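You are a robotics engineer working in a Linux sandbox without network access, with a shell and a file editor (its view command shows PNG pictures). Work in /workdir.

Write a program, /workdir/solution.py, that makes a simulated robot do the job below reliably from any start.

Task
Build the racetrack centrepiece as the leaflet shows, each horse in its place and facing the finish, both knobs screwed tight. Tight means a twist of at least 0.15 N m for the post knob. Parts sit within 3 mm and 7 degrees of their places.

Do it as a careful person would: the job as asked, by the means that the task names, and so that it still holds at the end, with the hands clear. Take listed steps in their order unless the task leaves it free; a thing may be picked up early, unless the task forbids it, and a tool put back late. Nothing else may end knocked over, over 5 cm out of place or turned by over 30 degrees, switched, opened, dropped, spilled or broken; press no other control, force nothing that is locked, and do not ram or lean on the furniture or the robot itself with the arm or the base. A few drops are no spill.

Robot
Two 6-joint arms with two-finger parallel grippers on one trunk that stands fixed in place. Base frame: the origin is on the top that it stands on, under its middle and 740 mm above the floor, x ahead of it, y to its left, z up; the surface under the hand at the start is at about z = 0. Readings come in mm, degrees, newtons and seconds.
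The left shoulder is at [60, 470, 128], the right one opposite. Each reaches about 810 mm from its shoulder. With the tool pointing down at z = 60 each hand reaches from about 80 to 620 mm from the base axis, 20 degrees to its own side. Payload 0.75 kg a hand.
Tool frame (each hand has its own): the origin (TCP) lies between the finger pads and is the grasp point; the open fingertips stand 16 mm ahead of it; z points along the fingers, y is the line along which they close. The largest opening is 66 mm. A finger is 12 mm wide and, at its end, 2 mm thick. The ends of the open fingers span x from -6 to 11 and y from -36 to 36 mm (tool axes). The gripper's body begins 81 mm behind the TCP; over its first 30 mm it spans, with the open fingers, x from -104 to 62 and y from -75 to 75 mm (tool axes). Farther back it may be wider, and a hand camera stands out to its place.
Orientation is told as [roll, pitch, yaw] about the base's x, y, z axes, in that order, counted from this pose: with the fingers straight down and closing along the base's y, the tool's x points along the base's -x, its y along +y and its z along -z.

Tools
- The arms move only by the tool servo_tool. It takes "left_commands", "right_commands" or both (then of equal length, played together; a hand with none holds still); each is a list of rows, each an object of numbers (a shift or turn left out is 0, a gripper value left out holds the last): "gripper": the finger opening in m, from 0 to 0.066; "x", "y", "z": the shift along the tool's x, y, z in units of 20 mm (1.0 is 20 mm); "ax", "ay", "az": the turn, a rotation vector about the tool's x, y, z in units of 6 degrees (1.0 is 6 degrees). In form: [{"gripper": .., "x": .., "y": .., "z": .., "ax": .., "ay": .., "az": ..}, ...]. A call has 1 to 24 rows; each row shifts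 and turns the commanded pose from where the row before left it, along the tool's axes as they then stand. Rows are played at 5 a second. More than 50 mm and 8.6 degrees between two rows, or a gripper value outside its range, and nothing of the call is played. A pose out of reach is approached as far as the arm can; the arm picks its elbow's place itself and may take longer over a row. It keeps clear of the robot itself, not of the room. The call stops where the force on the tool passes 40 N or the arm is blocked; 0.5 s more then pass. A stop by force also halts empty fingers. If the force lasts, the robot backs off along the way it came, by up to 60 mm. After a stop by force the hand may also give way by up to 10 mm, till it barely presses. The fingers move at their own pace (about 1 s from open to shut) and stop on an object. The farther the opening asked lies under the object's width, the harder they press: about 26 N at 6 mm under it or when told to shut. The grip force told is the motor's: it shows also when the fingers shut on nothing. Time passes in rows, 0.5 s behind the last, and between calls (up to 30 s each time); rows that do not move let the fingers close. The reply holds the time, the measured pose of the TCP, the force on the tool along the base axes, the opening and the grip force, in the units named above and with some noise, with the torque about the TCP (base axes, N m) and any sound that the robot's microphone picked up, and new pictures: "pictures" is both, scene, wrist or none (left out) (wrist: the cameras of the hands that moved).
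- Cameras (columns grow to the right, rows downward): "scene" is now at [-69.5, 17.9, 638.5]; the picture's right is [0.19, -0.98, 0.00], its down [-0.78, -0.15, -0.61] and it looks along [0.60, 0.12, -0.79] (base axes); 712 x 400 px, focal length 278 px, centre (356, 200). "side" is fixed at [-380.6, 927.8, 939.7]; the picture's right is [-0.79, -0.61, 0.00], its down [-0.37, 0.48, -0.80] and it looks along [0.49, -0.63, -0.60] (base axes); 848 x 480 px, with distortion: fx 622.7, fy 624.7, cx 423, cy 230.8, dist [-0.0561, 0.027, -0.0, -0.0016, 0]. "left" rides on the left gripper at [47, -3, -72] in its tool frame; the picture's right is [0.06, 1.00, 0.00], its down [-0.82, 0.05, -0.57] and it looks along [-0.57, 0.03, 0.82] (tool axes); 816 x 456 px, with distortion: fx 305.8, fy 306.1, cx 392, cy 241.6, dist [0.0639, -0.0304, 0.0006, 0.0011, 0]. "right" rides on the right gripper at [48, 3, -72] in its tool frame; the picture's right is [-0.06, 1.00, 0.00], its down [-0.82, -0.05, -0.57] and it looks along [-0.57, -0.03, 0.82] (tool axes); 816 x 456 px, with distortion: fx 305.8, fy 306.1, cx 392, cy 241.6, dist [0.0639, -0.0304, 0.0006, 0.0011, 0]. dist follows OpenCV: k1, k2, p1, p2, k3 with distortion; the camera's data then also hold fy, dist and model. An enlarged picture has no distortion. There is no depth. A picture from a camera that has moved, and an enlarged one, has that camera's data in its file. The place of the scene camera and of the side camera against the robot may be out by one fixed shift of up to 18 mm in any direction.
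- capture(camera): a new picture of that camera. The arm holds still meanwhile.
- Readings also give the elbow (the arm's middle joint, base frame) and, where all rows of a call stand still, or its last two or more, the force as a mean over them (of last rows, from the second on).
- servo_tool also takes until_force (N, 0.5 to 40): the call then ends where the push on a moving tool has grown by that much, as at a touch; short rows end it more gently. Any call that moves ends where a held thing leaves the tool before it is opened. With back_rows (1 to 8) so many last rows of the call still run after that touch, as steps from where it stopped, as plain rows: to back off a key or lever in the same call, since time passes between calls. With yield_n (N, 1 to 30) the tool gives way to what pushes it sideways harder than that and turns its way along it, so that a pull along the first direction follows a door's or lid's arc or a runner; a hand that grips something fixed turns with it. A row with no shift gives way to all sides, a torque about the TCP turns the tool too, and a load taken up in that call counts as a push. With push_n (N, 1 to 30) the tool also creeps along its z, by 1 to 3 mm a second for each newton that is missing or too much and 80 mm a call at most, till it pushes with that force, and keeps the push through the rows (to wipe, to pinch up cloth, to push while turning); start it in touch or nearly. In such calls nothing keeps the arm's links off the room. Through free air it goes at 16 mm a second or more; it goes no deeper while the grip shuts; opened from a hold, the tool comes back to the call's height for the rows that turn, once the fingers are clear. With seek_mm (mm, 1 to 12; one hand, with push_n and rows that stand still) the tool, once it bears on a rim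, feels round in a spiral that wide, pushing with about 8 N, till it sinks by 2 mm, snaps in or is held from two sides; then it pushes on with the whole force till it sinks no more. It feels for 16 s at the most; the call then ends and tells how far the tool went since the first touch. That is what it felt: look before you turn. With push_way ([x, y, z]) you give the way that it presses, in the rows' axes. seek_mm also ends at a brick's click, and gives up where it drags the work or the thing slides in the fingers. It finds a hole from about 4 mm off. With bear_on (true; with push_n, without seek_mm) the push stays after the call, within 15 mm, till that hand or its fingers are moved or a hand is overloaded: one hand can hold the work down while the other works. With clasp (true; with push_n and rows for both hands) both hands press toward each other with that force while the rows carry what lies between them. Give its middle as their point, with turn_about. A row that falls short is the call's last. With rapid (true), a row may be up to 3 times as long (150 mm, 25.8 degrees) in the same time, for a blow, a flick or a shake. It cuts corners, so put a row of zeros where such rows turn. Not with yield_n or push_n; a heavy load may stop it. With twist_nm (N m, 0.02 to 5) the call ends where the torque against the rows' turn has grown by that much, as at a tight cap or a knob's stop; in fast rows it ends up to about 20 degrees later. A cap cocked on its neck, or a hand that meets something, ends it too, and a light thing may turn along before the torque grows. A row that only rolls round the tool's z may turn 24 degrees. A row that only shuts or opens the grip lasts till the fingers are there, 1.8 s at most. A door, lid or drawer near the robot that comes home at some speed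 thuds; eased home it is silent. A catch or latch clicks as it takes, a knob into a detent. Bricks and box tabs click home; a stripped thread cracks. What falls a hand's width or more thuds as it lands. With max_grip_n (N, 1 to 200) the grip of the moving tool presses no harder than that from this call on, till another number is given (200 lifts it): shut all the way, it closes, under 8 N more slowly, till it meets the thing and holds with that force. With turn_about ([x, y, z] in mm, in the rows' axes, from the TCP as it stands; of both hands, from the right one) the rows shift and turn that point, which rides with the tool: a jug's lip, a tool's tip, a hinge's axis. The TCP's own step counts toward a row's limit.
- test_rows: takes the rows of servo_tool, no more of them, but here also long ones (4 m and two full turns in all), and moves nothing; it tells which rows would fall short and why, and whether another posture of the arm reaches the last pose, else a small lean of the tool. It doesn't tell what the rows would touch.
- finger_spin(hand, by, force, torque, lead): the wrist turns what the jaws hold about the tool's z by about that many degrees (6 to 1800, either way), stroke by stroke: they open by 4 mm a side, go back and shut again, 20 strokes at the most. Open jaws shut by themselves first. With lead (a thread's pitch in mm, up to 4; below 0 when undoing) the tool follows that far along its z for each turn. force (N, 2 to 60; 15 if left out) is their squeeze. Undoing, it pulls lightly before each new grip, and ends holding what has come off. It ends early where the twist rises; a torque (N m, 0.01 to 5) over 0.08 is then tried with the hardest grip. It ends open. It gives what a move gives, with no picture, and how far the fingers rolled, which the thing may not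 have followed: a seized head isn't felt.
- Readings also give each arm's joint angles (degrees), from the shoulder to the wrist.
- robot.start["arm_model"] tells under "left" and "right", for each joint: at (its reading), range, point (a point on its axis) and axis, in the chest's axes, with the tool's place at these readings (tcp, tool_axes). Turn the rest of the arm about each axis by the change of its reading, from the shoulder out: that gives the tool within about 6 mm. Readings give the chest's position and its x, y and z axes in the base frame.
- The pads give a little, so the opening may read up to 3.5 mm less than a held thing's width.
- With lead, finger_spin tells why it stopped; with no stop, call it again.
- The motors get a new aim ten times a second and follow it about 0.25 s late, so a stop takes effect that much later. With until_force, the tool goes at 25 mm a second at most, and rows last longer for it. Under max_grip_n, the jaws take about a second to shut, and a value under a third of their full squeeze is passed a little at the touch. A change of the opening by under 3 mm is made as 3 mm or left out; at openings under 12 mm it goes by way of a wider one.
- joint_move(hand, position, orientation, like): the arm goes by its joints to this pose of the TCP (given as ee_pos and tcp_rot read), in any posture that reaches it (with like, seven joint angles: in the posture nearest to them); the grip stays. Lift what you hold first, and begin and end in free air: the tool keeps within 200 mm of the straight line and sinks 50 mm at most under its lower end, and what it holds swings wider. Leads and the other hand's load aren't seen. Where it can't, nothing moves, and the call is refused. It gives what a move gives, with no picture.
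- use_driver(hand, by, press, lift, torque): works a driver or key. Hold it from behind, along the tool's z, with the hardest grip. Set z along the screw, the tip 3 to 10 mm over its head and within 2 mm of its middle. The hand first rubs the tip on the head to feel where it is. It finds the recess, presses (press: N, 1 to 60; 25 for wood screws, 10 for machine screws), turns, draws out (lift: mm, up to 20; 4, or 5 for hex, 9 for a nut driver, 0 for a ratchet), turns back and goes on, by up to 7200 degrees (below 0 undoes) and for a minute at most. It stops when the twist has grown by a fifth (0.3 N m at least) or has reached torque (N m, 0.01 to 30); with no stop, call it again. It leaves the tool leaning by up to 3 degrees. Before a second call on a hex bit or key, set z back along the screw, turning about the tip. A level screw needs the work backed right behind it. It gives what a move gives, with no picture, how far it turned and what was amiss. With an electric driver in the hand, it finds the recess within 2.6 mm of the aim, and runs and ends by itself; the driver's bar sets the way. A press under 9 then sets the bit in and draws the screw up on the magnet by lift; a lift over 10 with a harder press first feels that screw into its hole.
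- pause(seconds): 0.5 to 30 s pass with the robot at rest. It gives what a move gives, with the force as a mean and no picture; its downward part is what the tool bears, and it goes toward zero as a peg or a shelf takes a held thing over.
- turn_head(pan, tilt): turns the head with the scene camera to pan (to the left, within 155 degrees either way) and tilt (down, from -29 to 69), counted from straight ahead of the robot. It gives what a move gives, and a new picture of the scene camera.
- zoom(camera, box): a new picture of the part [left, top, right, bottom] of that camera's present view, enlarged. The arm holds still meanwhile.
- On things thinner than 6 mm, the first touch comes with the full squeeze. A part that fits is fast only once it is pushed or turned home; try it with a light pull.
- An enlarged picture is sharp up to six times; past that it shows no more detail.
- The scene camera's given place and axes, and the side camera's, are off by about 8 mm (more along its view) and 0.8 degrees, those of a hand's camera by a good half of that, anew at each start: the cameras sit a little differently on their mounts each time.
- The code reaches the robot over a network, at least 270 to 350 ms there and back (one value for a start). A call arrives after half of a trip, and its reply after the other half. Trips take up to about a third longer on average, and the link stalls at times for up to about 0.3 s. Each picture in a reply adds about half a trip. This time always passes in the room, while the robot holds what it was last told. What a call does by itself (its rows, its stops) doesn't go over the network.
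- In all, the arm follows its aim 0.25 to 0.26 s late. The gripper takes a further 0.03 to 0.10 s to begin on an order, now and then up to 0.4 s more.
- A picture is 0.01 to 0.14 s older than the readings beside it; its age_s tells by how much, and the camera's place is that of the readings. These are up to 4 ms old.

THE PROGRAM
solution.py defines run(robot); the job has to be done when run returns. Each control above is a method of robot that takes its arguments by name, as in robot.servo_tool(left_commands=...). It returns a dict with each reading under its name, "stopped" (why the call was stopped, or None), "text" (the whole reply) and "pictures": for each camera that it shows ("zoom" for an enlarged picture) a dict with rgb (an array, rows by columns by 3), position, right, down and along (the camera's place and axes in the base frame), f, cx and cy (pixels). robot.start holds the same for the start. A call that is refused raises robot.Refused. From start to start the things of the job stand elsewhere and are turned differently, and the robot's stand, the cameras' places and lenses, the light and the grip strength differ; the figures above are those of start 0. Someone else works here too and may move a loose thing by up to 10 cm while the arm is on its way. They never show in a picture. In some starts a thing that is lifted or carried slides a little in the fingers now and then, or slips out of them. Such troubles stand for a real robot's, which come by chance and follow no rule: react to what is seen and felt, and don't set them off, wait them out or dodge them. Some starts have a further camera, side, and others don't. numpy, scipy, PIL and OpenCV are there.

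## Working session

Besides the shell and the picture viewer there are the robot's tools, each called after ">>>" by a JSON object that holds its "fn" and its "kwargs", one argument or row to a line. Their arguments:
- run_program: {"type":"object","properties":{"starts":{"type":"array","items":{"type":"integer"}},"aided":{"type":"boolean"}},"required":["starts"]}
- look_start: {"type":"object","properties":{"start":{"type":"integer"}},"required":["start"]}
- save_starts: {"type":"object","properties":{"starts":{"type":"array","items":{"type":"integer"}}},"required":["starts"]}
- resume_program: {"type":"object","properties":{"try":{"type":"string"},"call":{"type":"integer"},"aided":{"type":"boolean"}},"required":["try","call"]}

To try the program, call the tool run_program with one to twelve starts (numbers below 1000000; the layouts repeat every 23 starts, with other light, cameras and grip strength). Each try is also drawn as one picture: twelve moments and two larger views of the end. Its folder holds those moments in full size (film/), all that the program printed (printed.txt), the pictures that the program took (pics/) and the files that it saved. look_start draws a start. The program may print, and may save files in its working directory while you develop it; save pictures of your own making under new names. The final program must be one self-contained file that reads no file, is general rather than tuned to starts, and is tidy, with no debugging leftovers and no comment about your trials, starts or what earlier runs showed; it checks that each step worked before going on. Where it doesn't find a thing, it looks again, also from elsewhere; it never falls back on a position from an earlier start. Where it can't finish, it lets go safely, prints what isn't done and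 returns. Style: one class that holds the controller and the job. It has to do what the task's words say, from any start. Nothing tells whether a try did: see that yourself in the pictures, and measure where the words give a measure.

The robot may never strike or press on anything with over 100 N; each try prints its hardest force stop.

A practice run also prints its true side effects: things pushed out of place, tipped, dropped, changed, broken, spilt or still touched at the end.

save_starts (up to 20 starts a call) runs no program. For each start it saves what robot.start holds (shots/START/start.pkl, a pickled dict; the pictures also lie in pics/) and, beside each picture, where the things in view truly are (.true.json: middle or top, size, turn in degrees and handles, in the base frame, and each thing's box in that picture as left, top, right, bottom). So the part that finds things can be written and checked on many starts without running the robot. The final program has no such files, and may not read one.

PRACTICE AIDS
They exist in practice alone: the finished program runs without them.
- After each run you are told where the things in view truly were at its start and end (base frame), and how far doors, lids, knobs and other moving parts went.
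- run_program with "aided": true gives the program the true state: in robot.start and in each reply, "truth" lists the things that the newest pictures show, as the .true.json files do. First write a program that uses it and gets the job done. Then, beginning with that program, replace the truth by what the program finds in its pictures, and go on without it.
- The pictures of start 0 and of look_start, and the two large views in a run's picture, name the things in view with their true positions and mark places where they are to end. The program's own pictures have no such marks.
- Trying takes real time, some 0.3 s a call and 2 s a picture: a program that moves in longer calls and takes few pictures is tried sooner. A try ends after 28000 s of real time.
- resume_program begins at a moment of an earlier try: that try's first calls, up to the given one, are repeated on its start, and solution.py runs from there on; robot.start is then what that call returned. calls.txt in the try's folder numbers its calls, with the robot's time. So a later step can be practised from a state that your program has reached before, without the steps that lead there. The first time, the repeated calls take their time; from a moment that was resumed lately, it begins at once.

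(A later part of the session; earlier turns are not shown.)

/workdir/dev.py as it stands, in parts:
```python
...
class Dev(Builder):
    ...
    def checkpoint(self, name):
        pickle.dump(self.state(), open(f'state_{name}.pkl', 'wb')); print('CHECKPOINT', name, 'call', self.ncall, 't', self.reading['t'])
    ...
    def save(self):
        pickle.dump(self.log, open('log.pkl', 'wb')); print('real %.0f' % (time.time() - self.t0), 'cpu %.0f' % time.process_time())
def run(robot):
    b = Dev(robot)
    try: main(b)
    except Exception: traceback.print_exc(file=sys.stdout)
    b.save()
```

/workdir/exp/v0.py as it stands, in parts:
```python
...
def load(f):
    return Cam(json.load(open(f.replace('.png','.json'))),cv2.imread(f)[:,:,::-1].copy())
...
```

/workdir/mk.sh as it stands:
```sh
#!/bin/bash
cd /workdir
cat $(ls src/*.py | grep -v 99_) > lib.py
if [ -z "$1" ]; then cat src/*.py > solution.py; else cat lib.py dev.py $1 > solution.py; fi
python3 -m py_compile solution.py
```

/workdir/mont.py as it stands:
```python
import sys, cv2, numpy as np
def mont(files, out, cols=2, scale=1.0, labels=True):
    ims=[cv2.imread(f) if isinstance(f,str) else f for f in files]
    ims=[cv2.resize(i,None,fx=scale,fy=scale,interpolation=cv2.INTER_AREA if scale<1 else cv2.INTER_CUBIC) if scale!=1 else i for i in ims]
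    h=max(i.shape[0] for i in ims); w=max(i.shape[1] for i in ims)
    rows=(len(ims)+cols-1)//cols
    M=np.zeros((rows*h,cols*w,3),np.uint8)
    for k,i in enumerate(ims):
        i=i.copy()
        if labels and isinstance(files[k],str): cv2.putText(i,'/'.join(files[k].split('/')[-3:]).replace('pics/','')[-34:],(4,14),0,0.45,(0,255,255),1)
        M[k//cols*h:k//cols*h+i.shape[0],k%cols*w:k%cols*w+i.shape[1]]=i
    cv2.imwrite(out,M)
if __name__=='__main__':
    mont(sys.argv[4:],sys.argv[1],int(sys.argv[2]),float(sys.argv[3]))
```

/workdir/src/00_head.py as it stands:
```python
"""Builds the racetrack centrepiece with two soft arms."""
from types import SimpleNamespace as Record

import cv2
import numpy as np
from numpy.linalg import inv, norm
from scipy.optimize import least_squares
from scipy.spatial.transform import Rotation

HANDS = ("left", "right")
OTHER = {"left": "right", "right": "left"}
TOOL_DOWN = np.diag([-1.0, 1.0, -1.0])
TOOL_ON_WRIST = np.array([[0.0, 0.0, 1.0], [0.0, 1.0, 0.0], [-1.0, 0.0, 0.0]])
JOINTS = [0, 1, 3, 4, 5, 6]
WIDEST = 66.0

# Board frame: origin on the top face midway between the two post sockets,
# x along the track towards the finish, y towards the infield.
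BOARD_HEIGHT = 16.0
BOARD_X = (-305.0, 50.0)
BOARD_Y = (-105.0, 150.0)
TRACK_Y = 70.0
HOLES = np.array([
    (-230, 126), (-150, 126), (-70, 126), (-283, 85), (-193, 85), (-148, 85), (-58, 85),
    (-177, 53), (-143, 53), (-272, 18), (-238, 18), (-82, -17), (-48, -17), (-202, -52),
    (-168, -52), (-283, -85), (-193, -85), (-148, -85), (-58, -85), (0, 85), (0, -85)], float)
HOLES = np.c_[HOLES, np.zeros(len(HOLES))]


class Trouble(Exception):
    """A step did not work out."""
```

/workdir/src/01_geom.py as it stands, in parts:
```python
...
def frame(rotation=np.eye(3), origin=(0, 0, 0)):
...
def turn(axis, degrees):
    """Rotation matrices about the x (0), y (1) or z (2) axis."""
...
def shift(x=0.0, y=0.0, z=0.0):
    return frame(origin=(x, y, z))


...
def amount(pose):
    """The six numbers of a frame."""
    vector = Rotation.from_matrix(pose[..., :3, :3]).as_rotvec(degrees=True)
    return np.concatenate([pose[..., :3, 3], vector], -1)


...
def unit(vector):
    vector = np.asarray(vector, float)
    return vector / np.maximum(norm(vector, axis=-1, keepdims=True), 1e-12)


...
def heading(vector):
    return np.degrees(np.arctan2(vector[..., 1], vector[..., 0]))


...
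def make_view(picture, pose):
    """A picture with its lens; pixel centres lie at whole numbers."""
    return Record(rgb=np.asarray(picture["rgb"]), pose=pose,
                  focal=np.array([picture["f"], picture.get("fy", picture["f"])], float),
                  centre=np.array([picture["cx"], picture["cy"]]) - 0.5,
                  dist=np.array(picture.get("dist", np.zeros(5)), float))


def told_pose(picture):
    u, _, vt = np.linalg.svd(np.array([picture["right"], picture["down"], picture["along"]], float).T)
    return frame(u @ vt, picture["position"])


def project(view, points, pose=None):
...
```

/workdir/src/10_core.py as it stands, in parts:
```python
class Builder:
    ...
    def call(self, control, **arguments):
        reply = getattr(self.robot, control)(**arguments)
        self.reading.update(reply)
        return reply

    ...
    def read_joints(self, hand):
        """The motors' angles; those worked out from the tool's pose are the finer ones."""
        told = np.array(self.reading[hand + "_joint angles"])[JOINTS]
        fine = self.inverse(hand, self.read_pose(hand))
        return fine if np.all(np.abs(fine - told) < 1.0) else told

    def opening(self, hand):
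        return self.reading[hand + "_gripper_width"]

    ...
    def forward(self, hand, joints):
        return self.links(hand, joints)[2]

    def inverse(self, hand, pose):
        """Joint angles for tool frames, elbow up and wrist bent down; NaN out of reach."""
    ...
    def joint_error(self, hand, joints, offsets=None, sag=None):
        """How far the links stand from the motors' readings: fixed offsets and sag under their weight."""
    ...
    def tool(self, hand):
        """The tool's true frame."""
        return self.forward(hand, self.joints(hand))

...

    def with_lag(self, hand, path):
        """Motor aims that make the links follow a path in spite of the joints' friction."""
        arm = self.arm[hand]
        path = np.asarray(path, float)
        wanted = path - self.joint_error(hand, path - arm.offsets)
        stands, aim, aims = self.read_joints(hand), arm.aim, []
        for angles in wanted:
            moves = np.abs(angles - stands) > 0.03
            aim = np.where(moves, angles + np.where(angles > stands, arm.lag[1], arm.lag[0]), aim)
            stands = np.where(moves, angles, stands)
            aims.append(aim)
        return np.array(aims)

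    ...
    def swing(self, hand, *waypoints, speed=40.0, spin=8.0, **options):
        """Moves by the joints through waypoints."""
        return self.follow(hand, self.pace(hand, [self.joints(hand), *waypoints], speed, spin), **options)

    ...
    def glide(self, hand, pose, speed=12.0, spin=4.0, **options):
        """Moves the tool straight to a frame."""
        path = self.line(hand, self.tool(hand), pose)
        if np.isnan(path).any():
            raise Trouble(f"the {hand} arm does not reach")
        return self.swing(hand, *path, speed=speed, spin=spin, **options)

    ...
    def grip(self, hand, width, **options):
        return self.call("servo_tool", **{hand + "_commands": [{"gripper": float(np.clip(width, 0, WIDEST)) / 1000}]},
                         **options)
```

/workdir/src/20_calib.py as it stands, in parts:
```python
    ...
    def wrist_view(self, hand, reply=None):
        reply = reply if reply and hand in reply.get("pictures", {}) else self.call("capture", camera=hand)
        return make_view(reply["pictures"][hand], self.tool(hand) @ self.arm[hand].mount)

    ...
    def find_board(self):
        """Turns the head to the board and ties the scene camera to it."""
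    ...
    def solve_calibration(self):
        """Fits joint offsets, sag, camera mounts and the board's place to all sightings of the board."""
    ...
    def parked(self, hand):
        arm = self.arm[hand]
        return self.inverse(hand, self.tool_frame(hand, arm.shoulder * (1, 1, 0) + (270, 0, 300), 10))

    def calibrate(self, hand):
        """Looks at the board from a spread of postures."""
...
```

```bash
cd /workdir; ls runs; cat runs/004*/printed.txt
```

```text
002_start0
003_start0
004_start0
004_start3
/workdir/runs/004_start0 True 2
left 305.8719339854508 300.0323649208532 199.7130441408372 11.223172515025515 [ 60. 470. 128.] [-0.19  0.03  0.01  0.02 -0.09 -0.07]
right 305.8709041409463 299.9744322438164 199.71274370955902 11.227722890388142 [  60. -470.  128.] [-0.24  0.22  0.09 -0.04 -0.07  0.04]
[351.55 -75.57  16.    -0.    -0.   -93.  ]
15 board [347.23 -68.27  17.93  -0.    -0.   -94.04]
[[ 2.52  0.62 -0.51 -4.29 -3.17  1.16  2.32 -0.65  4.41  0.26  0.15  0.05 -0.08  0.3  -0.01]
 [-1.18  0.71 -0.78  0.24  2.37 -1.41  2.84  2.41 -1.32 -0.41  0.07 -0.02 -0.1  -0.03  0.16]]
[[-0.24 -0.22 -0.16 -0.05  0.08 -0.04]
 [-0.07  0.07  0.11 -0.06 -0.11  0.01]
 [ 0.56 -0.18  0.06  0.13  0.04  0.18]
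 [ 0.34  0.46  0.1   0.08 -0.04 -0.07]
 [-0.1   0.48  0.02  0.11  0.02 -0.12]
 [ 0.16  0.02 -0.11 -0.06  0.02  0.04]
 [-0.57 -0.67  0.13 -0.12  0.01  0.01]
 [ 0.09 -1.9   0.27  0.01 -0.01 -0.01]
 [-0.12 -0.05  0.21 -0.01  0.04  0.01]
 [-0.15  0.54 -0.31  0.04 -0.    0.09]
 [-0.15  0.48  0.14 -0.03 -0.08 -0.02]
 [-0.29  0.48 -0.11  0.1   0.05  0.02]
 [ 0.5   0.3  -0.3  -0.07  0.01 -0.08]
 [ 0.14  0.17  0.2   0.02 -0.05 -0.03]
 [ 0.11 -0.84 -0.15 -0.09  0.06  0.02]]
CHECKPOINT cal call 32 t 86.3
left [ 0.  0. 30.] err [ 0.74  0.71 -0.2 ] dq [-0.08  0.02  0.02 -0.14 -0.03 -0.02] lag [-0.1   0.38  0.38  0.38 -0.47 -0.37]
left [ 0.  0. 10.] err [ 0.77 -0.17  0.67] dq [-0.04  0.06 -0.23 -0.05  0.17 -0.14] lag [ 0.24  0.33  0.62  0.37 -0.65 -0.25]
left [ 0.  0. 10.] err [-0.59 -0.47 -1.94] dq [ 0.07  0.09  0.27  0.08 -0.44  0.18] lag [ 0.16 -1.69  0.28  0.27 -0.16  0.22]
left [ 0.  0. 10.] err [1.7  0.21 0.67] dq [ 0.04  0.13 -0.34 -0.53  0.22  0.01] lag [-0.18 -1.8  -0.56  0.28  0.28 -0.39]
left [ 2. -1. 10.] err [ 1.03 -0.08  1.57] dq [ 0.03 -0.19 -0.04 -0.27 -0.11 -0.19] lag [-0.19  0.54 -0.62  0.57 -0.19 -0.2 ]
left [ 2. -1. 10.] err [ 0.08  1.19 -0.72] dq [-0.03 -0.04  0.21 -0.21 -0.1   0.41] lag [-0.13  0.52  0.15  0.7   0.45 -0.14]
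left [ 2. -1. 10.] err [-0.13  0.84 -1.51] dq [-0.04  0.19  0.02 -0.05  0.11  0.35] lag [-0.12  0.32 -0.66  0.69  0.31 -0.6 ]
left [ 2. -1.  0.] err [-0.2  -0.33  2.52] dq [-0.03 -0.25 -0.15  0.18  0.3  -0.11] lag [ 0.2   0.6   0.37  0.48 -0.52 -0.38]
left [  2.  -1. -10.] err [ 0.6  -1.09 -0.42] dq [ 0.1   0.15 -0.13 -0.12 -0.17  0.19] lag [ 0.08  0.38  0.42  0.27 -0.26 -0.21]
left [ 2. -1. 10.] err [-0.16  0.3   0.68] dq [-0.12 -0.06 -0.05  0.24  0.19 -0.1 ] lag [-0.05 -1.7  -0.6   0.28  0.15 -0.31]
left [-1.  1. 10.] err [-1.52 -0.51  0.38] dq [ 0.18 -0.18  0.19  0.06 -0.07 -0.08] lag [ 0.02 -1.53  0.2   0.16 -0.24 -0.07]
left [-1.  1. 10.] err [ 0.2  -0.05  0.42] dq [ 0.02 -0.06  0.01 -0.09 -0.04  0.01] lag [-0.11  0.49 -0.62  0.27  0.25 -0.11]
left [-1.  1.  0.] err [ 1.17 -0.65  1.37] dq [-0.02  0.12 -0.48 -0.08  0.39 -0.02] lag [-0.07  0.32  0.74  0.43 -0.65 -0.07]
  after pause [ 1.17 -0.65  1.37]
[[-0.1  -1.59 -0.62  0.24 -0.53 -0.34]
 [ 0.07  0.37  0.6   0.41  0.24 -0.1 ]]
  camera truly off by [-0.11 -0.56 -0.12  0.02 -0.    0.1 ]
left [ 0.  0. 30.] err [ 0.34  1.85 -0.3 ] dq [-0.12 -0.08  0.15 -0.16  0.14  0.05] lag [ 0.04  0.44  0.45  0.4  -0.67 -0.15]
left [ 0.  0. 10.] err [-0.68 -0.27  0.22] dq [ 0.05  0.   -0.12  0.3   0.26 -0.35] lag [ 0.02  0.42  0.62  0.05 -0.89  0.21]
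left [ 0.  0. 10.] err [-0.8  -0.17 -1.24] dq [ 0.12 -0.    0.33 -0.3  -0.44  0.39] lag [-0.12  0.42  0.24  0.44 -0.37 -0.29]
left [ 0.  0. 10.] err [-1.28  0.55 -0.79] dq [ 0.15  0.02  0.08 -0.03  0.27 -0.16] lag [-0.23  0.4  -0.7   0.49 -0.03 -0.18]
left [ 2. -1. 10.] err [ 0.21 -0.88  1.06] dq [ 0.07 -0.01 -0.2   0.01  0.13 -0.  ] lag [-0.26  0.43 -0.48  0.47 -0.63 -0.22]
left [ 2. -1. 10.] err [ 0.82 -0.45  0.66] dq [-0.14 -0.03 -0.09  0.21 -0.17 -0.26] lag [-0.1   0.44  0.43  0.26 -0.42  0.03]
left [ 2. -1. 10.] err [0.5  0.54 0.34] dq [-0.09 -0.02 -0.05  0.01  0.12 -0.06] lag [ 0.18  0.44  0.46  0.35 -0.07 -0.06]
left [ 2. -1.  0.] err [-1.13 -0.09 -0.99] dq [ 0.13 -0.08  0.4  -0.28 -0.47  0.5 ] lag [ 0.01  0.51  0.04  0.63 -0.   -0.58]
left [  2.  -1. -10.] err [ 0.27 -0.54  0.32] dq [-0.05  0.1  -0.28  0.41  0.25 -0.07] lag [-0.06  0.38  0.43  0.13 -0.39 -0.05]
left [ 2. -1. 10.] err [-0.14 -1.28  1.13] dq [ 0.05  0.01 -0.31  0.38  0.24 -0.05] lag [-0.01 -1.6  -0.23  0.27 -0.27 -0.17]
left [-1.  1. 10.] err [ 0.12 -0.47  2.03] dq [ 0.07 -0.25 -0.04 -0.13  0.03 -0.02] lag [-0.05 -1.35  0.39  0.38 -0.35 -0.05]
left [-1.  1. 10.] err [-0.33  0.3   0.17] dq [ 0.09 -0.07  0.08 -0.22  0.07  0.47] lag [-0.17  0.48  0.3   0.66 -0.39 -0.54]
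left [-1.  1.  0.] err [-0.52 -0.8   0.81] dq [ 0.09 -0.02 -0.19  0.27  0.25 -0.13] lag [-0.22  0.49  0.49  0.1  -0.59  0.04]
  after pause [-0.52 -0.8   0.81]
[[-0.2  -1.43 -0.32  0.17 -0.52 -0.18]
 [ 0.01  0.48  0.44  0.6  -0.2   0.01]]
  camera truly off by [-0.34  0.41  0.22  0.06 -0.16 -0.02]
right [ 0.  0. 30.] err [ 0.45 -0.32 -4.56] dq [ 0.3   0.51  0.02 -0.94 -0.08  0.74] lag [-0.5  -0.11  0.38  1.18 -0.42 -0.34]
right [ 0.  0. 10.] err [ 3.4  -1.58 -0.62] dq [-0.1   0.29 -0.38 -0.84  0.34  0.27] lag [-0.3  -0.26  0.77  1.09 -0.79 -0.67]
right [ 0.  0. 10.] err [ 0.06 -0.73 -4.32] dq [ 0.29  0.33  0.27 -0.88 -0.27 -0.12] lag [-0.09 -1.93  0.38  1.13 -0.42 -0.47]
right [ 0.  0. 10.] err [ 2.   -1.85 -1.5 ] dq [-0.03  0.27 -0.17 -0.7   0.34  0.11] lag [-0.3  -2.1  -0.73  0.95  0.16 -0.23]
right [ 2. -1. 10.] err [ 0.88 -1.56 -3.3 ] dq [ 0.1   0.29  0.14 -0.7  -0.    0.24] lag [-0.41 -2.31  0.32  0.95 -0.5  -0.75]
right [ 2. -1. 10.] err [ 3.47 -1.1  -0.77] dq [-0.13  0.09 -0.   -0.71 -0.24 -0.07] lag [-0.25 -2.31 -0.78  0.96 -0.25 -0.6 ]
right [ 2. -1. 10.] err [ 2.78 -0.98  0.23] dq [-0.11 -0.04  0.03 -0.57 -0.18  0.02] lag [ 0.1  -2.24 -0.81  0.82  0.44 -0.21]
right [ 2. -1.  0.] err [ 2.71 -0.61  1.1 ] dq [ 0.05 -0.07 -0.09 -0.91 -0.08  0.28] lag [ 0.01 -0.12  0.46  1.14 -0.41 -0.48]
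right [  2.  -1. -10.] err [ 2.58 -1.92  0.1 ] dq [-0.01 -0.11  0.17 -0.92 -0.09  0.05] lag [-0.27 -0.05  0.25  1.14 -0.34 -0.67]
right [ 2. -1. 10.] err [ 3.85 -2.92 -0.89] dq [-0.08  0.28 -0.31 -1.2   0.53  0.07] lag [-0.2  -2.54 -0.47  1.45 -0.14 -0.72]
right [-1.  1. 10.] err [ 0.64 -0.48  1.24] dq [-0.1  -0.24  0.18  0.02 -0.15 -0.22] lag [ 0.12 -2.21  0.13  1.07 -0.23  0.01]
right [-1.  1. 10.] err [-1.05 -0.25  0.98] dq [ 0.05 -0.16  0.09  0.09  0.13  0.01] lag [ 0.04  0.09 -0.65  1.   -0.11 -0.06]
right [-1.  1.  0.] err [ 3.15 -1.18  0.33] dq [-0.06  0.11 -0.26 -0.84  0.18  0.05] lag [-0.21 -0.1   0.44  0.6  -0.45 -0.1 ]
  after pause [ 3.15 -1.18  0.33]
[[-0.23 -2.29 -0.62  0.34 -0.39 -0.7 ]
 [ 0.05 -0.06  0.37  1.08 -0.07 -0.06]]
  camera truly off by [-0.37  0.72 -0.36  0.05  0.02 -0.05]
right [ 0.  0. 30.] err [0.65 0.46 1.01] dq [ 0.05 -0.15  0.11 -0.17 -0.4  -0.26] lag [-0.27  0.1   0.26  1.25  0.01 -0.44]
right [ 0.  0. 10.] err [0.31 0.44 0.91] dq [ 0.05 -0.01 -0.18 -0.23  0.1   0.29] lag [-0.26  0.06  0.48  1.43 -0.21 -0.8 ]
right [ 0.  0. 10.] err [-0.04 -0.84 -1.06] dq [-0.04  0.01  0.17 -0.02 -0.06 -0.08] lag [-0.19  0.04  0.25  1.38 -0.12 -0.64]
right [ 0.  0. 10.] err [ 0.49 -0.05 -0.08] dq [-0.01  0.02 -0.02 -0.14 -0.05  0.58] lag [ 0.06  0.03 -0.6   1.5   0.04 -0.63]
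right [ 2. -1. 10.] err [-0.03  0.74  0.51] dq [ 0.1  -0.02 -0.05 -0.13 -0.13  0.32] lag [-0.3   0.08 -0.55  1.5   0.15 -0.98]
right [ 2. -1. 10.] err [ 0.35 -0.18 -0.16] dq [ 0.    0.04 -0.07 -0.19  0.06  0.3 ] lag [-0.27  0.02  0.37  1.65  0.05 -1.19]
right [ 2. -1. 10.] err [-0.27 -0.75  0.95] dq [-0.   -0.22  0.16 -0.09  0.03  0.02] lag [-0.27 -2.06  0.19  1.69 -0.17 -1.12]
right [ 2. -1.  0.] err [0.95 0.22 1.51] dq [-0.13 -0.13 -0.    0.26 -0.11 -0.47] lag [-0.14  0.2   0.22  1.37 -0.05 -0.61]
right [  2.  -1. -10.] err [ 1.39 -0.09  1.01] dq [-0.13  0.05 -0.32 -0.15  0.32  0.23] lag [ 0.17  0.12  0.52  1.59 -0.41 -0.98]
right [ 2. -1. 10.] err [ 2.91 -0.5  -1.03] dq [ 0.01  0.26 -0.37 -1.16  0.02  0.32] lag [ 0.1  -2.39 -0.2   1.51  0.05 -0.78]
right [-1.  1. 10.] err [-0.05  0.65  0.68] dq [ 0.12 -0.06 -0.02 -0.22 -0.16  0.05] lag [-0.01 -2.25  0.45  1.78 -0.16 -0.74]
right [-1.  1. 10.] err [-0.9  -0.11 -1.98] dq [ 0.09  0.07  0.3   0.07 -0.34  0.15] lag [-0.36  0.06  0.13  1.64  0.4  -1.07]
right [-1.  1.  0.] err [ 0.48 -0.98 -0.44] dq [-0.24  0.1  -0.09  0.36  0.39 -0.22] lag [-0.09 -0.02  0.52  1.28 -0.6  -0.8 ]
  after pause [ 0.48 -0.97 -0.54]
[[-0.17 -2.27 -0.31  1.16 -0.48 -0.87]
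 [ 0.03  0.01  0.5   1.4   0.29 -0.72]]
  camera truly off by [-0.48  0.57 -0.07 -0.03  0.05  0.04]
real 219 cpu 7
/workdir/runs/004_start3 True 2
left 305.88455338575045 299.9870330530971 199.70766134527742 11.234779018726242 [ 59.8 470.  128. ] [-0.34  0.02 -0.02  0.04 -0.05 -0.02]
right 305.84559830084197 299.98189945395046 199.71364500203785 11.220521269383052 [  59.8 -470.   128. ] [-0.5  -0.07 -0.11 -0.03 -0.09  0.06]
[363.25  76.06  16.    -0.    -0.   -93.  ]
14 board [358.35  67.94  19.49  -0.    -0.   -92.89]
[[-0.51  0.01 -0.22  1.2   0.26  0.96 -1.88 -0.61  0.73 -0.12 -0.36 -0.22  0.12 -0.04  0.12]
 [ 0.78 -0.   -0.08 -1.61 -0.74 -3.55  2.32  0.82  1.58 -0.02  0.24  0.08  0.01  0.05  0.1 ]]
[[ 0.   -0.03 -0.16 -0.04  0.03  0.01]
 [-0.3  -0.08 -0.19 -0.05  0.01 -0.  ]
 [ 0.01  0.04  0.2  -0.02 -0.05  0.04]
 [ 0.8  -0.16 -0.02  0.05 -0.11  0.  ]
 [-0.03 -0.46  0.64 -0.07 -0.01 -0.01]
 [-0.59  0.21 -0.14 -0.01  0.07 -0.  ]
 [-0.04  0.21 -0.04  0.07  0.02 -0.02]
 [ 0.13  0.23 -0.19  0.06  0.01 -0.04]
 [ 0.23 -0.36  0.29 -0.06 -0.09  0.03]
 [ 0.17  0.05 -0.01 -0.05 -0.03  0.01]
 [ 0.27 -0.28  0.12 -0.03  0.03 -0.06]
 [-0.05  0.24 -0.33  0.03 -0.   -0.02]
 [-0.17 -0.    0.01  0.02  0.04  0.02]
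 [-0.36  0.38 -0.01  0.09  0.08  0.03]]
CHECKPOINT cal call 23 t 72.2
left [ 0.  0. 30.] err [ 1.04  0.37 -0.04] dq [-0.17 -0.    0.01  0.05 -0.23 -0.46] lag [-0.03  0.4   0.39  0.19 -0.27  0.06]
left [ 0.  0. 10.] err [-0.16  0.25 -0.4 ] dq [ 0.13 -0.04  0.14 -0.29 -0.16  0.48] lag [ 0.07  0.45  0.25  0.06 -0.18 -0.1 ]
left [ 0.  0. 10.] err [ 0.53 -0.37  1.21] dq [ 0.07  0.11 -0.41 -0.12  0.49  0.22] lag [-0.15  0.32 -0.49  0.33  0.01 -0.3 ]
left [ 0.  0. 10.] err [-0.35 -0.37  1.23] dq [-0.   -0.24  0.04  0.17  0.03 -0.09] lag [-0.12 -1.36  0.25  0.12 -0.25 -0.14]
left [ 2. -1. 10.] err [-0.44  0.05  0.62] dq [-0.03 -0.15  0.06  0.12  0.06  0.  ] lag [-0.08  0.5  -0.67 -0.15  0.1   0.05]
left [ 2. -1. 10.] err [ 1.37 -0.94  0.52] dq [-0.06  0.13 -0.28  0.17 -0.02 -0.05] lag [ 0.17  0.33 -0.38 -0.29 -0.22  0.1 ]
left [ 2. -1. 10.] err [0.34 0.37 0.4 ] dq [ 0.07 -0.19  0.16 -0.3  -0.26  0.02] lag [ 0.08 -1.24  0.11  0.06  0.01  0.03]
left [ 2. -1.  0.] err [ 0.11 -0.19  0.79] dq [ 0.11 -0.19  0.07 -0.17 -0.13  0.43] lag [-0.2   0.56  0.05  0.33 -0.1  -0.38]
left [  2.  -1. -10.] err [ 0.37 -0.34  0.76] dq [ 0.11 -0.01 -0.16 -0.19  0.15  0.38] lag [-0.28  0.52  0.21  0.44 -0.29 -0.54]
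left [ 2. -1. 10.] err [-0.23  0.64 -0.38] dq [-0.17 -0.02  0.11  0.18 -0.04 -0.16] lag [-0.06 -1.27 -0.57  0.22  0.16 -0.25]
left [-1.  1. 10.] err [1.24 0.04 0.91] dq [-0.06 -0.   -0.2  -0.09  0.03  0.08] lag [ 0.17 -1.28  0.37  0.06 -0.28 -0.03]
left [-1.  1. 10.] err [-0.16 -0.17  0.21] dq [ 0.11 -0.05  0.02 -0.13  0.    0.08] lag [ 0.04 -1.23  0.3   0.4  -0.27 -0.38]
left [-1.  1.  0.] err [-0.3  -0.23  0.09] dq [ 0.08  0.05 -0.09 -0.05  0.18  0.04] lag [-0.18  0.46  0.39  0.39 -0.45 -0.4 ]
  after pause [-0.4  -0.23  0.09]
[[-0.16 -1.28 -0.54  0.04 -0.4  -0.39]
 [ 0.07  0.48  0.36  0.38  0.14 -0.  ]]
  camera truly off by [ 0.19  0.24  0.21  0.1  -0.06  0.05]
left [ 0.  0. 30.] err [-0.49  0.54 -0.78] dq [ 0.01 -0.02  0.2  -0.13 -0.11 -0.07] lag [-0.16  0.5   0.16  0.16 -0.29  0.06]
left [ 0.  0. 10.] err [0.   0.26 0.03] dq [ 0.03 -0.01  0.02 -0.15  0.06 -0.11] lag [-0.18  0.5   0.21  0.27 -0.37  0.15]
left [ 0.  0. 10.] err [ 0.21  0.08 -0.07] dq [ 0.04  0.01  0.05 -0.27 -0.08  0.37] lag [-0.19  0.48  0.17  0.65 -0.28 -0.25]
left [ 0.  0. 10.] err [-1.11  0.93 -0.56] dq [-0.02 -0.05  0.1   0.19  0.24 -0.01] lag [-0.14  0.54 -0.63  0.38 -0.1  -0.38]
left [ 2. -1. 10.] err [-0.48  0.46  0.04] dq [-0.12 -0.16  0.14  0.26 -0.11 -0.57] lag [-0.04  0.66 -0.75 -0.03 -0.19  0.19]
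left [ 2. -1. 10.] err [ 1.01  0.18 -0.27] dq [-0.09  0.24 -0.22 -0.04  0.13  0.11] lag [ 0.16  0.37 -0.49  0.09 -0.15  0.01]
left [ 2. -1. 10.] err [-0.77 -0.22  0.74] dq [ 0.05 -0.36  0.3  -0.01 -0.32  0.31] lag [ 0.09 -0.92 -0.09  0.44  0.1  -0.29]
left [ 2. -1.  0.] err [0.93 0.09 1.85] dq [-0.22 -0.26 -0.1   0.3  -0.05 -0.37] lag [ 0.15  0.7   0.08 -0.23  0.05  0.49]
left [  2.  -1. -10.] err [0.5  0.69 0.24] dq [-0.02  0.17 -0.33  0.08  0.62 -0.02] lag [ 0.21  0.45  0.36 -0.22 -0.59  0.39]
left [ 2. -1. 10.] err [-1.07 -0.72 -1.17] dq [ 0.21  0.08  0.17 -0.09 -0.14  0.26] lag [-0.03 -1.1  -0.72  0.53  0.28 -0.46]
left [-1.  1. 10.] err [-1.01 -0.87 -0.46] dq [ 0.17  0.08 -0.07  0.28  0.2  -0.27] lag [-0.09 -1.16  0.34  0.22  0.04 -0.11]
left [-1.  1. 10.] err [-0.29  0.06 -0.16] dq [ 0.   -0.12  0.21 -0.11 -0.27  0.31] lag [-0.04 -1.02  0.11 -0.08 -0.13  0.08]
left [-1.  1.  0.] err [ 0.52 -0.02  0.05] dq [-0.1   0.02 -0.01  0.03 -0.16 -0.12] lag [ 0.06  0.49  0.16 -0.14 -0.05  0.29]
  after pause [ 0.52 -0.02  0.05]
[[-0.04 -1.06 -0.67 -0.13 -0.1  -0.19]
 [ 0.2   0.49  0.16  0.5   0.1   0.25]]
  camera truly off by [-0.31  0.45  0.25 -0.01 -0.02  0.08]
numpy/linalg/_linalg.py:2431: RuntimeWarning: invalid value encountered in det
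  r = _umath_linalg.det(a, signature=signature)
Traceback (most recent call last):
  File "solution.py", line 542, in run
    try: main(b)
         ~~~~^^^
  File "solution.py", line 561, in main
    b.swing(h,b.inverse(h,shift(z=100)@G));
    ~~~~~~~^^^^^^^^^^^^^^^^^^^^^^^^^^^^^^^
  File "solution.py", line 330, in swing
    return self.follow(hand, self.pace(hand, [self.joints(hand), *waypoints], speed, spin), **options)
                             ~~~~~~~~~^^^^^^^^^^^^^^^^^^^^^^^^^^^^^^^^^^^^^^^^^^^^^^^^^^^^
  File "solution.py", line 318, in pace
    steps = amount(inv(poses[:-1]) @ poses[1:])
  File "solution.py", line 69, in amount
    vector = Rotation.from_matrix(pose[..., :3, :3]).as_rotvec(degrees=True)
             ~~~~~~~~~~~~~~~~~~~~^^^^^^^^^^^^^^^^^^^
  File "scipy/spatial/transform/_rotation.pyx", line 1159, in scipy.spatial.transform._rotation.Rotation.from_matrix
numpy.linalg.LinAlgError: SVD did not converge
real 137 cpu 5
```

```bash
cd /workdir
python3 - <<'EOF'
import re
s=open('/workdir/dev.py').read()
s=s.replace("""    b = Dev(robot)
""","""    global OUT
    OUT = sys.stdout; sys.stdout = open('log.txt', 'w', buffering=1)
    b = Dev(robot)
""").replace("except Exception: traceback.print_exc(file=sys.stdout)","except Exception: traceback.print_exc(file=sys.stdout); print('CRASH', traceback.format_exc()[-300:], file=OUT)").replace("    b.save()\n","    b.save(); sys.stdout = OUT\n")
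open('/workdir/dev.py','w').write(s)
s=open('/workdir/src/10_core.py').read()
s=s.replace('''    def with_lag(''','''    def restart_command(self, hand, joints):
        """Goes to these angles by a move that leaves the commanded pose exactly known."""
        arm = self.arm[hand]
        arm.aim = joints - self.joint_error(hand, joints)
        arm.command = self.forward(hand, arm.aim)
        angles = Rotation.from_matrix(arm.command[:3, :3] @ TOOL_DOWN).as_euler("xyz", degrees=True)
        return self.call("joint_move", hand=hand, position=arm.command[:3, 3].tolist(), orientation=angles.tolist(),
                         like=np.insert(arm.aim, 2, 0).tolist())

    def with_lag(''')
open('/workdir/src/10_core.py','w').write(s)
EOF
sed -i 's/^BOARD_HEIGHT = 16.0/BOARD_HEIGHT = 19.0/' src/00_head.py
cat > exp/common.py <<'EOF'
def setup(b):
    for h in HANDS:
        b.arm[h].aim=b.read_joints(h)
        up=b.tool(h); up[2,3]=max(up[2,3],240)
        b.swing(h,b.inverse(h,up),b.parked(h))
        r=b.restart_command(h,b.parked(h)); print(h,'jm',b.arm[h].aim-b.read_joints(h),b.reading['t'])
    b.find_board()
    for h in HANDS: b.calibrate(h)
    r=b.solve_calibration(); print(len(b.sightings), 'board',amount(b.board)); print(r.x[4:].reshape(2,-1)); print('rms',np.std(r.fun[len(r.x):]))
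    b.checkpoint('cal')
def dump(b,name,view,**kw):
    pickle.dump(dict(view=view,**kw),open(f'v_{name}.pkl','wb'))
def wzoom(b,h,v,pts):
    px=project(v,pts); size=np.array(v.rgb.shape[1::-1]); half=np.clip((np.ptp(px,axis=0)/size).max(),1/6,1)*size/2
    mid=np.clip((px.min(0)+px.max(0))/2,half,size-half)
    r=b.call('zoom',camera=h,box=[int(e) for e in np.r_[mid-half,mid+half]]); p=r['pictures']['zoom']
    rel=inv(v.told)@told_pose(p)
    return make_view(p,v.pose),amount(rel)
def truth(b,name,near=None):
    L=[t for t in b.reading['truth'] if name in t['name']]
    return None if not L else L[0] if near is None else min(L,key=lambda t:norm(np.array(t['centre'][:2])-near[:2]))
def tstr(t): return None if t is None else (t['centre'],t['yaw'],t['tilt'])
EOF
cat > exp/e3.py <<'EOF'
def main(b):
    T0=b.robot.start['truth']
    setup(b)
    def get(name,i=0): return [t for t in T0 if name in t['name']][i]
    def show(h,name,dz,half,yaws=(0,90)):
        o=OTHER[h]; s=b.arm[h].side
        P=np.array([240,-40*s,215.]); 
        G=frame(turn(2,0)@TOOL_DOWN,P); b.swing(h,b.inverse(h,G))
        C=P+(0,0,dz)
        away=unit((b.arm[o].shoulder-C)*(1,1,0))
        O=frame(turn(2,heading(-away))@turn(1,-72)@TOOL_DOWN,C+away*175+(0,0,22))
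        b.swing(o,b.inverse(o,shift(*(away*30),)@shift(z=40)@O),b.inverse(o,O))
        for y in yaws:
            G=frame(turn(2,heading(away)+90*(-s)+y*s)@TOOL_DOWN,P); b.swing(h,b.inverse(h,G),rest=2)
            r=b.call('capture',camera=o); v=b.wrist_view(o,r); v.told=told_pose(r['pictures'][o])
            z,rel=wzoom(b,o,v,[C+(0,0,half),C-(0,0,half)])
            dump(b,f'{name}_{y}',z,full=v,tool=b.tool(h),w=b.opening(h),truth=truth(b,name,P)); print(name,y,'w',b.opening(h),tstr(truth(b,name,P)),b.tool(h)[:3,3],rel)
        dump(b,f'{name}_own',b.wrist_view(h),tool=b.tool(h),w=b.opening(h))
        b.swing(o,b.parked(o))
    def pick(h,t,z,yaw,width,lean=0):
        P=np.r_[t['centre'][:2],z]
        G=min((frame(turn(2,yaw+k)@turn(1,-lean)@TOOL_DOWN,P) for k in ((0,180) if not lean else (0,))),key=lambda G:abs(b.inverse(h,G)[5]))
        up=shift(z=110)@G
        b.swing(h,b.inverse(h,shift(z=60)@up),b.inverse(h,up),grip=width)
        r=b.glide(h,shift(z=45)@G,speed=20,picture=True); dump(b,t['name'].split()[-1]+'_above',b.wrist_view(h,r),tool=b.tool(h),w=b.opening(h),truth=t)
        b.glide(h,G,speed=8,rest=1); print('pick',t['name'],b.tool(h)[:3,3]-P,b.arm[h].aim-b.read_joints(h))
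        r=b.grip(h,0); G=b.tool(h); print('  w',b.opening(h),b.reading[h+'_finger_force'],G[:3,3]-P)
        for d in (4,8,12,16,22):
            b.glide(h,shift(z=d)@G,speed=4); print('  lift',d,b.tool(h)[:3,3]-G[:3,3],b.reading[h+'_force'],b.opening(h),b.reading.get('sound'))
        b.glide(h,shift(z=130)@G,speed=25)
        return G
    def back(h,G,name,width,offs=()):
        b.swing(h,b.inverse(h,shift(z=130)@G)); b.glide(h,shift(z=25)@G,speed=20)
        for off in list(offs)+[(0,0)]:
            D=G[:3,:3]@(off[0],off[1],0); S=shift(D[0],D[1],0)@G
            b.glide(h,shift(z=28)@S,speed=8); b.glide(h,shift(z=16)@S,speed=4); e=b.tool(h)[:3,3]-G[:3,3]
            r=b.glide(h,shift(z=0)@S,speed=2,rest=1,picture=True); print('  back',off,'hover',e@G[:3,:3]*(1,1,-1),'end',(b.tool(h)[:3,3]-G[:3,3])@G[:3,:3]*(1,1,-1),b.reading[h+'_force'],tstr(truth(b,name,G[:3,3])),[l for l in r['text'].split('\n') if 'ound' in l or 'click' in l])
        b.grip(h,width); b.glide(h,shift(z=130)@G,speed=25); b.swing(h,b.parked(h))
    t=get('red race'); G=pick('right',t,42,t['yaw'],36); show('right','red race',-3,45); back('right',G,'red race',36,[(0,1),(0,2),(0,3),(2,0),(3,0)])
    t=get('fence',1); G=pick('left',t,45,t['yaw'],34); show('left','fence',-15,42); back('left',G,'fence',34,[(0,1.5),(0,3)])
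    t=get('post',1); G=pick('left',t,80,t['yaw']+90,40); show('left','finish post',-8,75); back('left',G,'finish post',40,[(0,1.5),(0,3)])
    t=get('bush',0); G=pick('right',t,36,0,55); show('right','bush',-10,35,(0,)); back('right',G,'bush',55)
    t=get('podium',0); G=pick('right',t,24,20,62); show('right','podium',-8,28,(0,)); back('right',G,'podium',62)
    t=get('banner',0); G=pick('right',t,19,t['yaw'],45) if 0 else None
    t=get('knob',0); G=pick('left',t,19,0,50); show('left','knob',-7,25,(0,90)); back('left',G,'knob',50)
EOF
cat exp/common.py exp/e3.py > tmp/e.py; ./mk.sh tmp/e.py
```

```text
(no output)
```

>>> {"fn": "run_program", "kwargs": {
  "starts": [0],
  "aided": true
}}

```text
start 0: the program ran to its end; ended at 1266 s after 420 calls; force stops 6, the hardest at 54 N; side effects: none; picture: runs/005_start0/film.png
truly, at the start (base frame, mm): track fence middle [202.0, 368.0, 30.0], turned -93.0 degrees; track fence middle [252.0, 365.0, 30.0], turned -93.0 degrees; track fence middle [302.0, 362.0, 30.0], turned -93.0 degrees; track fence middle [352.0, 359.0, 30.0], turned -93.0 degrees; red racehorse middle [397.0, -226.0, 38.0], turned -96.0 degrees; blue racehorse middle [298.0, -215.0, 38.0], turned -96.0 degrees; yellow racehorse middle [447.0, -232.0, 38.0], turned -96.0 degrees; purple racehorse middle [348.0, -221.0, 38.0], turned -96.0 degrees; finish post middle [233.0, 467.0, 73.0], turned -93.0 degrees; finish post middle [313.0, 462.0, 73.0], turned -93.0 degrees; finish banner middle [566.0, -274.0, 13.0], turned 85.0 degrees; rose bush middle [253.0, -305.0, 26.0], turned -115.0 degrees; rose bush middle [200.0, -360.0, 26.0], turned -3.0 degrees; podium middle [151.0, -272.0, 16.0], turned -160.0 degrees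; gold trophy middle [654.0, 333.0, 21.0], turned 103.0 degrees; post knob middle [506.0, 542.0, 12.0], turned 87.0 degrees
truly, at the end (base frame, mm): track fence middle [190.0, 369.0, 30.0], turned -93.0 degrees; track fence middle [240.0, 366.0, 30.0], turned -93.0 degrees; track fence middle [290.0, 365.0, 30.0], turned -93.0 degrees; track fence middle [340.0, 362.0, 30.0], turned -93.0 degrees; red racehorse middle [403.0, -227.0, 38.0], turned -97.0 degrees; blue racehorse middle [303.0, -217.0, 38.0], turned -97.0 degrees; yellow racehorse middle [452.0, -234.0, 38.0], turned -97.0 degrees; purple racehorse middle [353.0, -222.0, 38.0], turned -97.0 degrees; finish post middle [220.0, 468.0, 73.0], turned -93.0 degrees; finish post middle [337.0, 438.0, 26.0], turned -96.0 degrees; finish banner middle [566.0, -274.0, 13.0], turned 85.0 degrees; rose bush middle [191.0, -327.0, 26.0], turned -25.0 degrees; rose bush middle [190.0, -361.0, 13.0], turned -32.0 degrees; podium middle [151.0, -272.0, 16.0], turned -160.0 degrees; gold trophy middle [654.0, 333.0, 21.0], turned 103.0 degrees; post knob middle [506.0, 542.0, 12.0], turned 87.0 degrees
```

```bash
cd /workdir; cut -c1-200 runs/005*/log.txt
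```

```text
left jm [ 0.29  0.33 -0.06 -0.25 -0.17  0.27] 2.8
right jm [ 0.15  0.25 -0.41 -0.14 -0.04  0.24] 6.0
15 board [347.5  -67.78  19.15  -0.    -0.   -94.03]
[[ 2.46  0.56 -0.55 -4.3  -3.05  1.12  2.31 -0.22  3.96  0.29  0.16  0.06 -0.    0.22 -0.04]
 [-1.15  0.82 -1.12  0.2   2.59 -1.39  2.74  2.62 -1.58 -0.43  0.06 -0.02 -0.18  0.06  0.2 ]]
rms 0.6525783968607548
CHECKPOINT cal call 28 t 79.7
pick red racehorse [ 0.05 -0.95 -4.79] [ 0.24 -0.35  0.54 -0.08 -0.57  0.37]
  w 13.1 26.3 [-0.34 -1.16 -6.41]
  lift 4 [0.29 0.4  4.09] [-2.0, -1.8, -3.1] 12.8 None
  lift 8 [-0.01 -0.1   2.67] [6.2, 4.8, -1.0] 12.8 None
  lift 12 [-0.23 -0.8   7.05] [1.1, 0.2, -4.1] 12.8 None
  lift 16 [-1.23 -0.56 10.01] [-0.7, -1.3, -2.2] 12.8 None
  lift 22 [-0.84 -0.78 16.85] [-0.8, -0.2, -3.8] 12.8 None
red race 0 w 12.8 ([235.0, -40.0, 212.0], -159.0, 2) [240.96 -40.68 210.9 ] [ 0.  0.  0. -0.  0. -0.]
red race 90 w 12.8 ([240.0, -39.0, 212.0], -69.0, 2) [241.82 -37.11 210.87] [ 0.  0.  0. -0.  0. -0.]
  back (0, 1) hover [ 0.66  1.7  10.22] end [ 0.57  1.26 -0.78] [-2.1, -0.9, 15.3] ([395.0, -227.0, 38.0], -94.0, 0) []
  back (0, 2) hover [ 0.62  1.31 10.05] end [ 0.27  2.37 -2.26] [0.3, -0.6, 16.8] ([393.0, -227.0, 38.0], -95.0, 0) []
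  back (0, 3) hover [ 0.77  4.3  11.26] end [ 1.06  3.6  -2.16] [-0.9, 1.2, 16.0] ([392.0, -228.0, 38.0], -95.0, 0) []
  back (2, 0) hover [ 3.16  1.9  11.06] end [ 2.47  2.17 -2.26] [-3.4, 0.4, 13.0] ([393.0, -229.0, 38.0], -94.0, 0) []
  back (3, 0) hover [ 4.68 -1.33 10.72] end [ 3.44 -1.28  4.69] [-1.5, -2.5, 17.9] ([397.0, -231.0, 49.0], -94.0, 0) []
  back (0, 0) hover [ 0.85  0.61 11.05] end [ 1.11  1.49 -2.45] [-2.5, -1.0, 14.7] ([395.0, -229.0, 42.0], -95.0, 1) []
pick track fence [-1.58  1.55 -0.72] [ 0.22  0.61  0.03 -0.09 -0.48 -0.15]
  w 6.1 25.9 [-0.78  1.79 -0.97]
  lift 4 [-0.6   0.23  6.34] [1.1, 0.2, -5.8] 6.1 None
  lift 8 [-0.29  0.64  9.96] [-0.3, -0.8, -4.7] 6.1 None
  lift 12 [-0.15  0.8  13.97] [-0.2, 0.6, -4.7] 6.1 None
  lift 16 [-0.93  0.96 16.72] [1.2, 0.5, -5.2] 6.1 None
  lift 22 [ 0.    1.07 24.33] [0.1, -0.6, -4.7] 6.1 None
fence 0 w 6.1 ([239.0, 39.0, 200.0], -18.0, 2) [240.5   38.23 212.12] [-0.  0.  0. -0. -0.  0.]
fence 90 w 6.1 ([238.0, 40.0, 201.0], -108.0, 2) [240.98  40.71 213.49] [-0.  0.  0. -0. -0.  0.]
  back (0, 1.5) hover [ 1.29  0.83 15.89] end [ 0.83  0.05 -0.87] [1.3, -0.2, 3.1] ([241.0, 367.0, 30.0], -92.0, 1) []
  back (0, 3) hover [ 1.18  2.12 15.74] end [ 0.56  1.43 -0.33] [-0.1, -0.3, 7.1] ([241.0, 366.0, 31.0], -92.0, 3) []
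  back (0, 0) hover [ 0.33 -1.45 16.29] end [-1.64  1.44  4.33] [-1.8, -6.0, 16.0] ([241.0, 365.0, 36.0], -91.0, 6) []
pick finish post [-1.91  0.55 -0.44] [ 0.37  0.57  0.13  0.13 -0.62 -0.52]
  w 15.0 26.4 [-2.03  0.17 -0.58]
  lift 4 [-1.15 -0.04  7.11] [0.4, -0.6, -5.0] 15.0 None
  lift 8 [-1.94  0.79  8.47] [-2.9, -1.0, -2.9] 15.0 None
  lift 12 [-1.58  1.01 14.33] [0.1, 0.8, -5.2] 15.0 None
  lift 16 [-1.28 -0.49 16.86] [-3.8, 0.7, -2.1] 15.0 None
  lift 22 [-2.13  0.89 24.22] [0.3, -0.5, -4.4] 15.0 None
STOP 120 servo_tool stopped in row 12 (right hand): the force on the tool passed its limit at 40 N (the readings are from after the stop); the commanded pose is now the measured one
finish post 0 w 15.0 ([243.0, 43.0, 204.0], -108.0, 0) [243.23  42.27 210.78] [-0.  0.  0. -0. -0.  0.]
finish post 90 w 15.0 ([238.0, 42.0, 207.0], 162.0, 1) [242.78  43.89 213.83] [ 0.  0. -0.  0. -0.  0.]
STOP 128 servo_tool stopped in row 3 (right hand): the force on the tool passed its limit at 54 N (the readings are from after the stop); the commanded pose is now the measured one
  back (0, 1.5) hover [ 5.64  8.2  13.61] end [ 0.22 10.49  7.88] [-0.2, 2.0, 22.3] ([302.0, 475.0, 83.0], -91.0, 9) []
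  back (0, 3) hover [ 6.11  9.96 13.04] end [ 1.27 13.53  5.09] [1.4, 3.0, 18.1] ([303.0, 478.0, 81.0], -91.0, 20) []
  back (0, 0) hover [ 6.12  5.48 12.45] end [1.81 9.39 2.3 ] [2.4, 1.5, 13.3] ([303.0, 473.0, 76.0], -91.0, 31) []
STOP 143 servo_tool stopped in row 3 (right hand): the force on the tool passed its limit at 40 N (the readings are from after the stop); the commanded pose is now the measured one
STOP 144 servo_tool stopped in row 15 (right hand): the force on the tool passed its limit at 50 N (the readings are from after the stop); the commanded pose is now the measured one
STOP 146 servo_tool stopped in row 11 (right hand): the force on the tool passed its limit at 40 N (the readings are from after the stop); the commanded pose is now the measured one
pick rose bush [-309.93   77.13   -6.77] [-105.42  -10.05  -32.2   -53.15  106.48   91.  ]
  w 0.0 20.5 [-309.96   76.96   -7.07]
  lift 4 [ 34.41 -17.9  151.44] [-2.7, -0.7, -4.6] 0.0 None
  lift 8 [-12.31   2.34  60.16] [2.4, -1.3, 0.9] 0.0 None
  lift 12 [-139.59  -45.75   89.62] [1.2, -1.2, -5.8] 0.0 None
  lift 16 [-96.18  -6.9   49.41] [3.0, -2.8, 3.4] 0.0 None
  lift 22 [-203.82 -140.71   85.13] [1.4, -4.0, 5.1] 0.0 None
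bush 0 w 0.0 ([191.0, -327.0, 26.0], -25.0, 180) [  28.54 -268.53  271.84] [ 0. -0.  0. -0. -0. -0.]
STOP 339 servo_tool stopped in row 10 (right hand): the arm was blocked; the commanded pose is now the measured one
  back (0, 0) hover [ 221.64 -293.15  311.8 ] end [144.08 -96.77 515.89] [-0.1, -4.4, -2.4] ([191.0, -327.0, 26.0], -25.0, 180) []
pick podium [113.74   7.84  39.82] [ 16.29   3.2    4.92  10.55   9.85 -14.77]
  w 0.0 19.8 [113.42   8.17  39.51]
  lift 4 [51.22 22.06 71.18] [1.0, 1.1, -2.4] 0.0 None
  lift 8 [ 91.53 -48.07  66.44] [0.2, 0.4, 2.1] 0.0 None
  lift 12 [ 90.69 -47.73  73.99] [-3.9, -4.5, -0.6] 0.0 None
  lift 16 [ 90.82 -49.23  77.79] [-3.2, -3.0, -1.5] 0.0 None
  lift 22 [ 88.26 -49.46  83.74] [-3.0, -2.7, -1.8] 0.0 None
podium 0 w 0.0 ([151.0, -272.0, 16.0], -160.0, 0) [ 373.51 -126.03  318.49] [ 0.  0. -0. -0.  0. -0.]
  back (0, 0) hover [-104.23  -35.63   50.07] end [-110.29  -32.2    41.83] [-2.7, -2.9, -0.7] ([151.0, -272.0, 16.0], -160.0, 0) []
pick post knob [-15.01  17.15  -4.71] [ 1.88  0.55 -0.96  2.35 -1.57  0.46]
STOP 392 servo_tool stopped in row 1 (left hand): the force on the tool passed its limit at 45 N (the readings are from after the stop); the commanded pose is now the measured one
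  w 9.6 0.0 [-12.19   1.28  -5.44]
  lift 4 [-5.07 -1.47  8.97] [3.9, 1.1, -3.1] 9.6 None
  lift 8 [-4.85  2.76  9.18] [2.7, 0.6, 0.2] 9.6 None
  lift 12 [-4.46  1.72  8.97] [0.0, -0.2, -0.7] 9.6 None
  lift 16 [-8.5   1.18 19.13] [-0.9, 0.2, -3.4] 9.6 None
  lift 22 [-6.6   1.22 21.67] [-4.0, -0.2, 0.0] 9.6 None
knob 0 w 9.6 ([506.0, 542.0, 12.0], 87.0, 87) [229.75  40.67 217.66] [ 0.  0.  0.  0. -0.  0.]
knob 90 w 9.6 ([506.0, 542.0, 12.0], 87.0, 87) [231.27  40.67 217.55] [ 0.  0.  0.  0. -0. -0.]
  back (0, 0) hover [ 3.66  1.04 22.78] end [10.28 -0.68  1.16] [-0.7, -0.9, 2.2] ([506.0, 542.0, 12.0], 87.0, 87) []
real 1350 cpu 8
```

```bash
cd /workdir
cat > tmp/s1.py <<'EOF'
import sys,pickle,cv2; sys.path.insert(0,'.')
from mont import mont
R='runs/005_start0/'
ims=[]
for n in ['red race_0','red race_90','fence_0','fence_90','finish post_0','finish post_90']:
    d=pickle.load(open(R+f'v_{n}.pkl','rb')); ims.append(d['view'].rgb[:,:,::-1].copy())
mont(ims,'tmp/a.png',2,0.9)
ims=[]
for n in ['red race_0','red race_90','fence_0','fence_90']:
    d=pickle.load(open(R+f'v_{n}.pkl','rb')); ims.append(d['full'].rgb[:,:,::-1].copy())
for n in ['red race_own','fence_own','finish post_own','racehorse_above','fence_above']:
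    d=pickle.load(open(R+f'v_{n}.pkl','rb')); ims.append(d['view'].rgb[:,:,::-1].copy())
mont(ims,'tmp/b.png',3,0.6)
EOF
python3 tmp/s1.py
```

```text
(no output)
```

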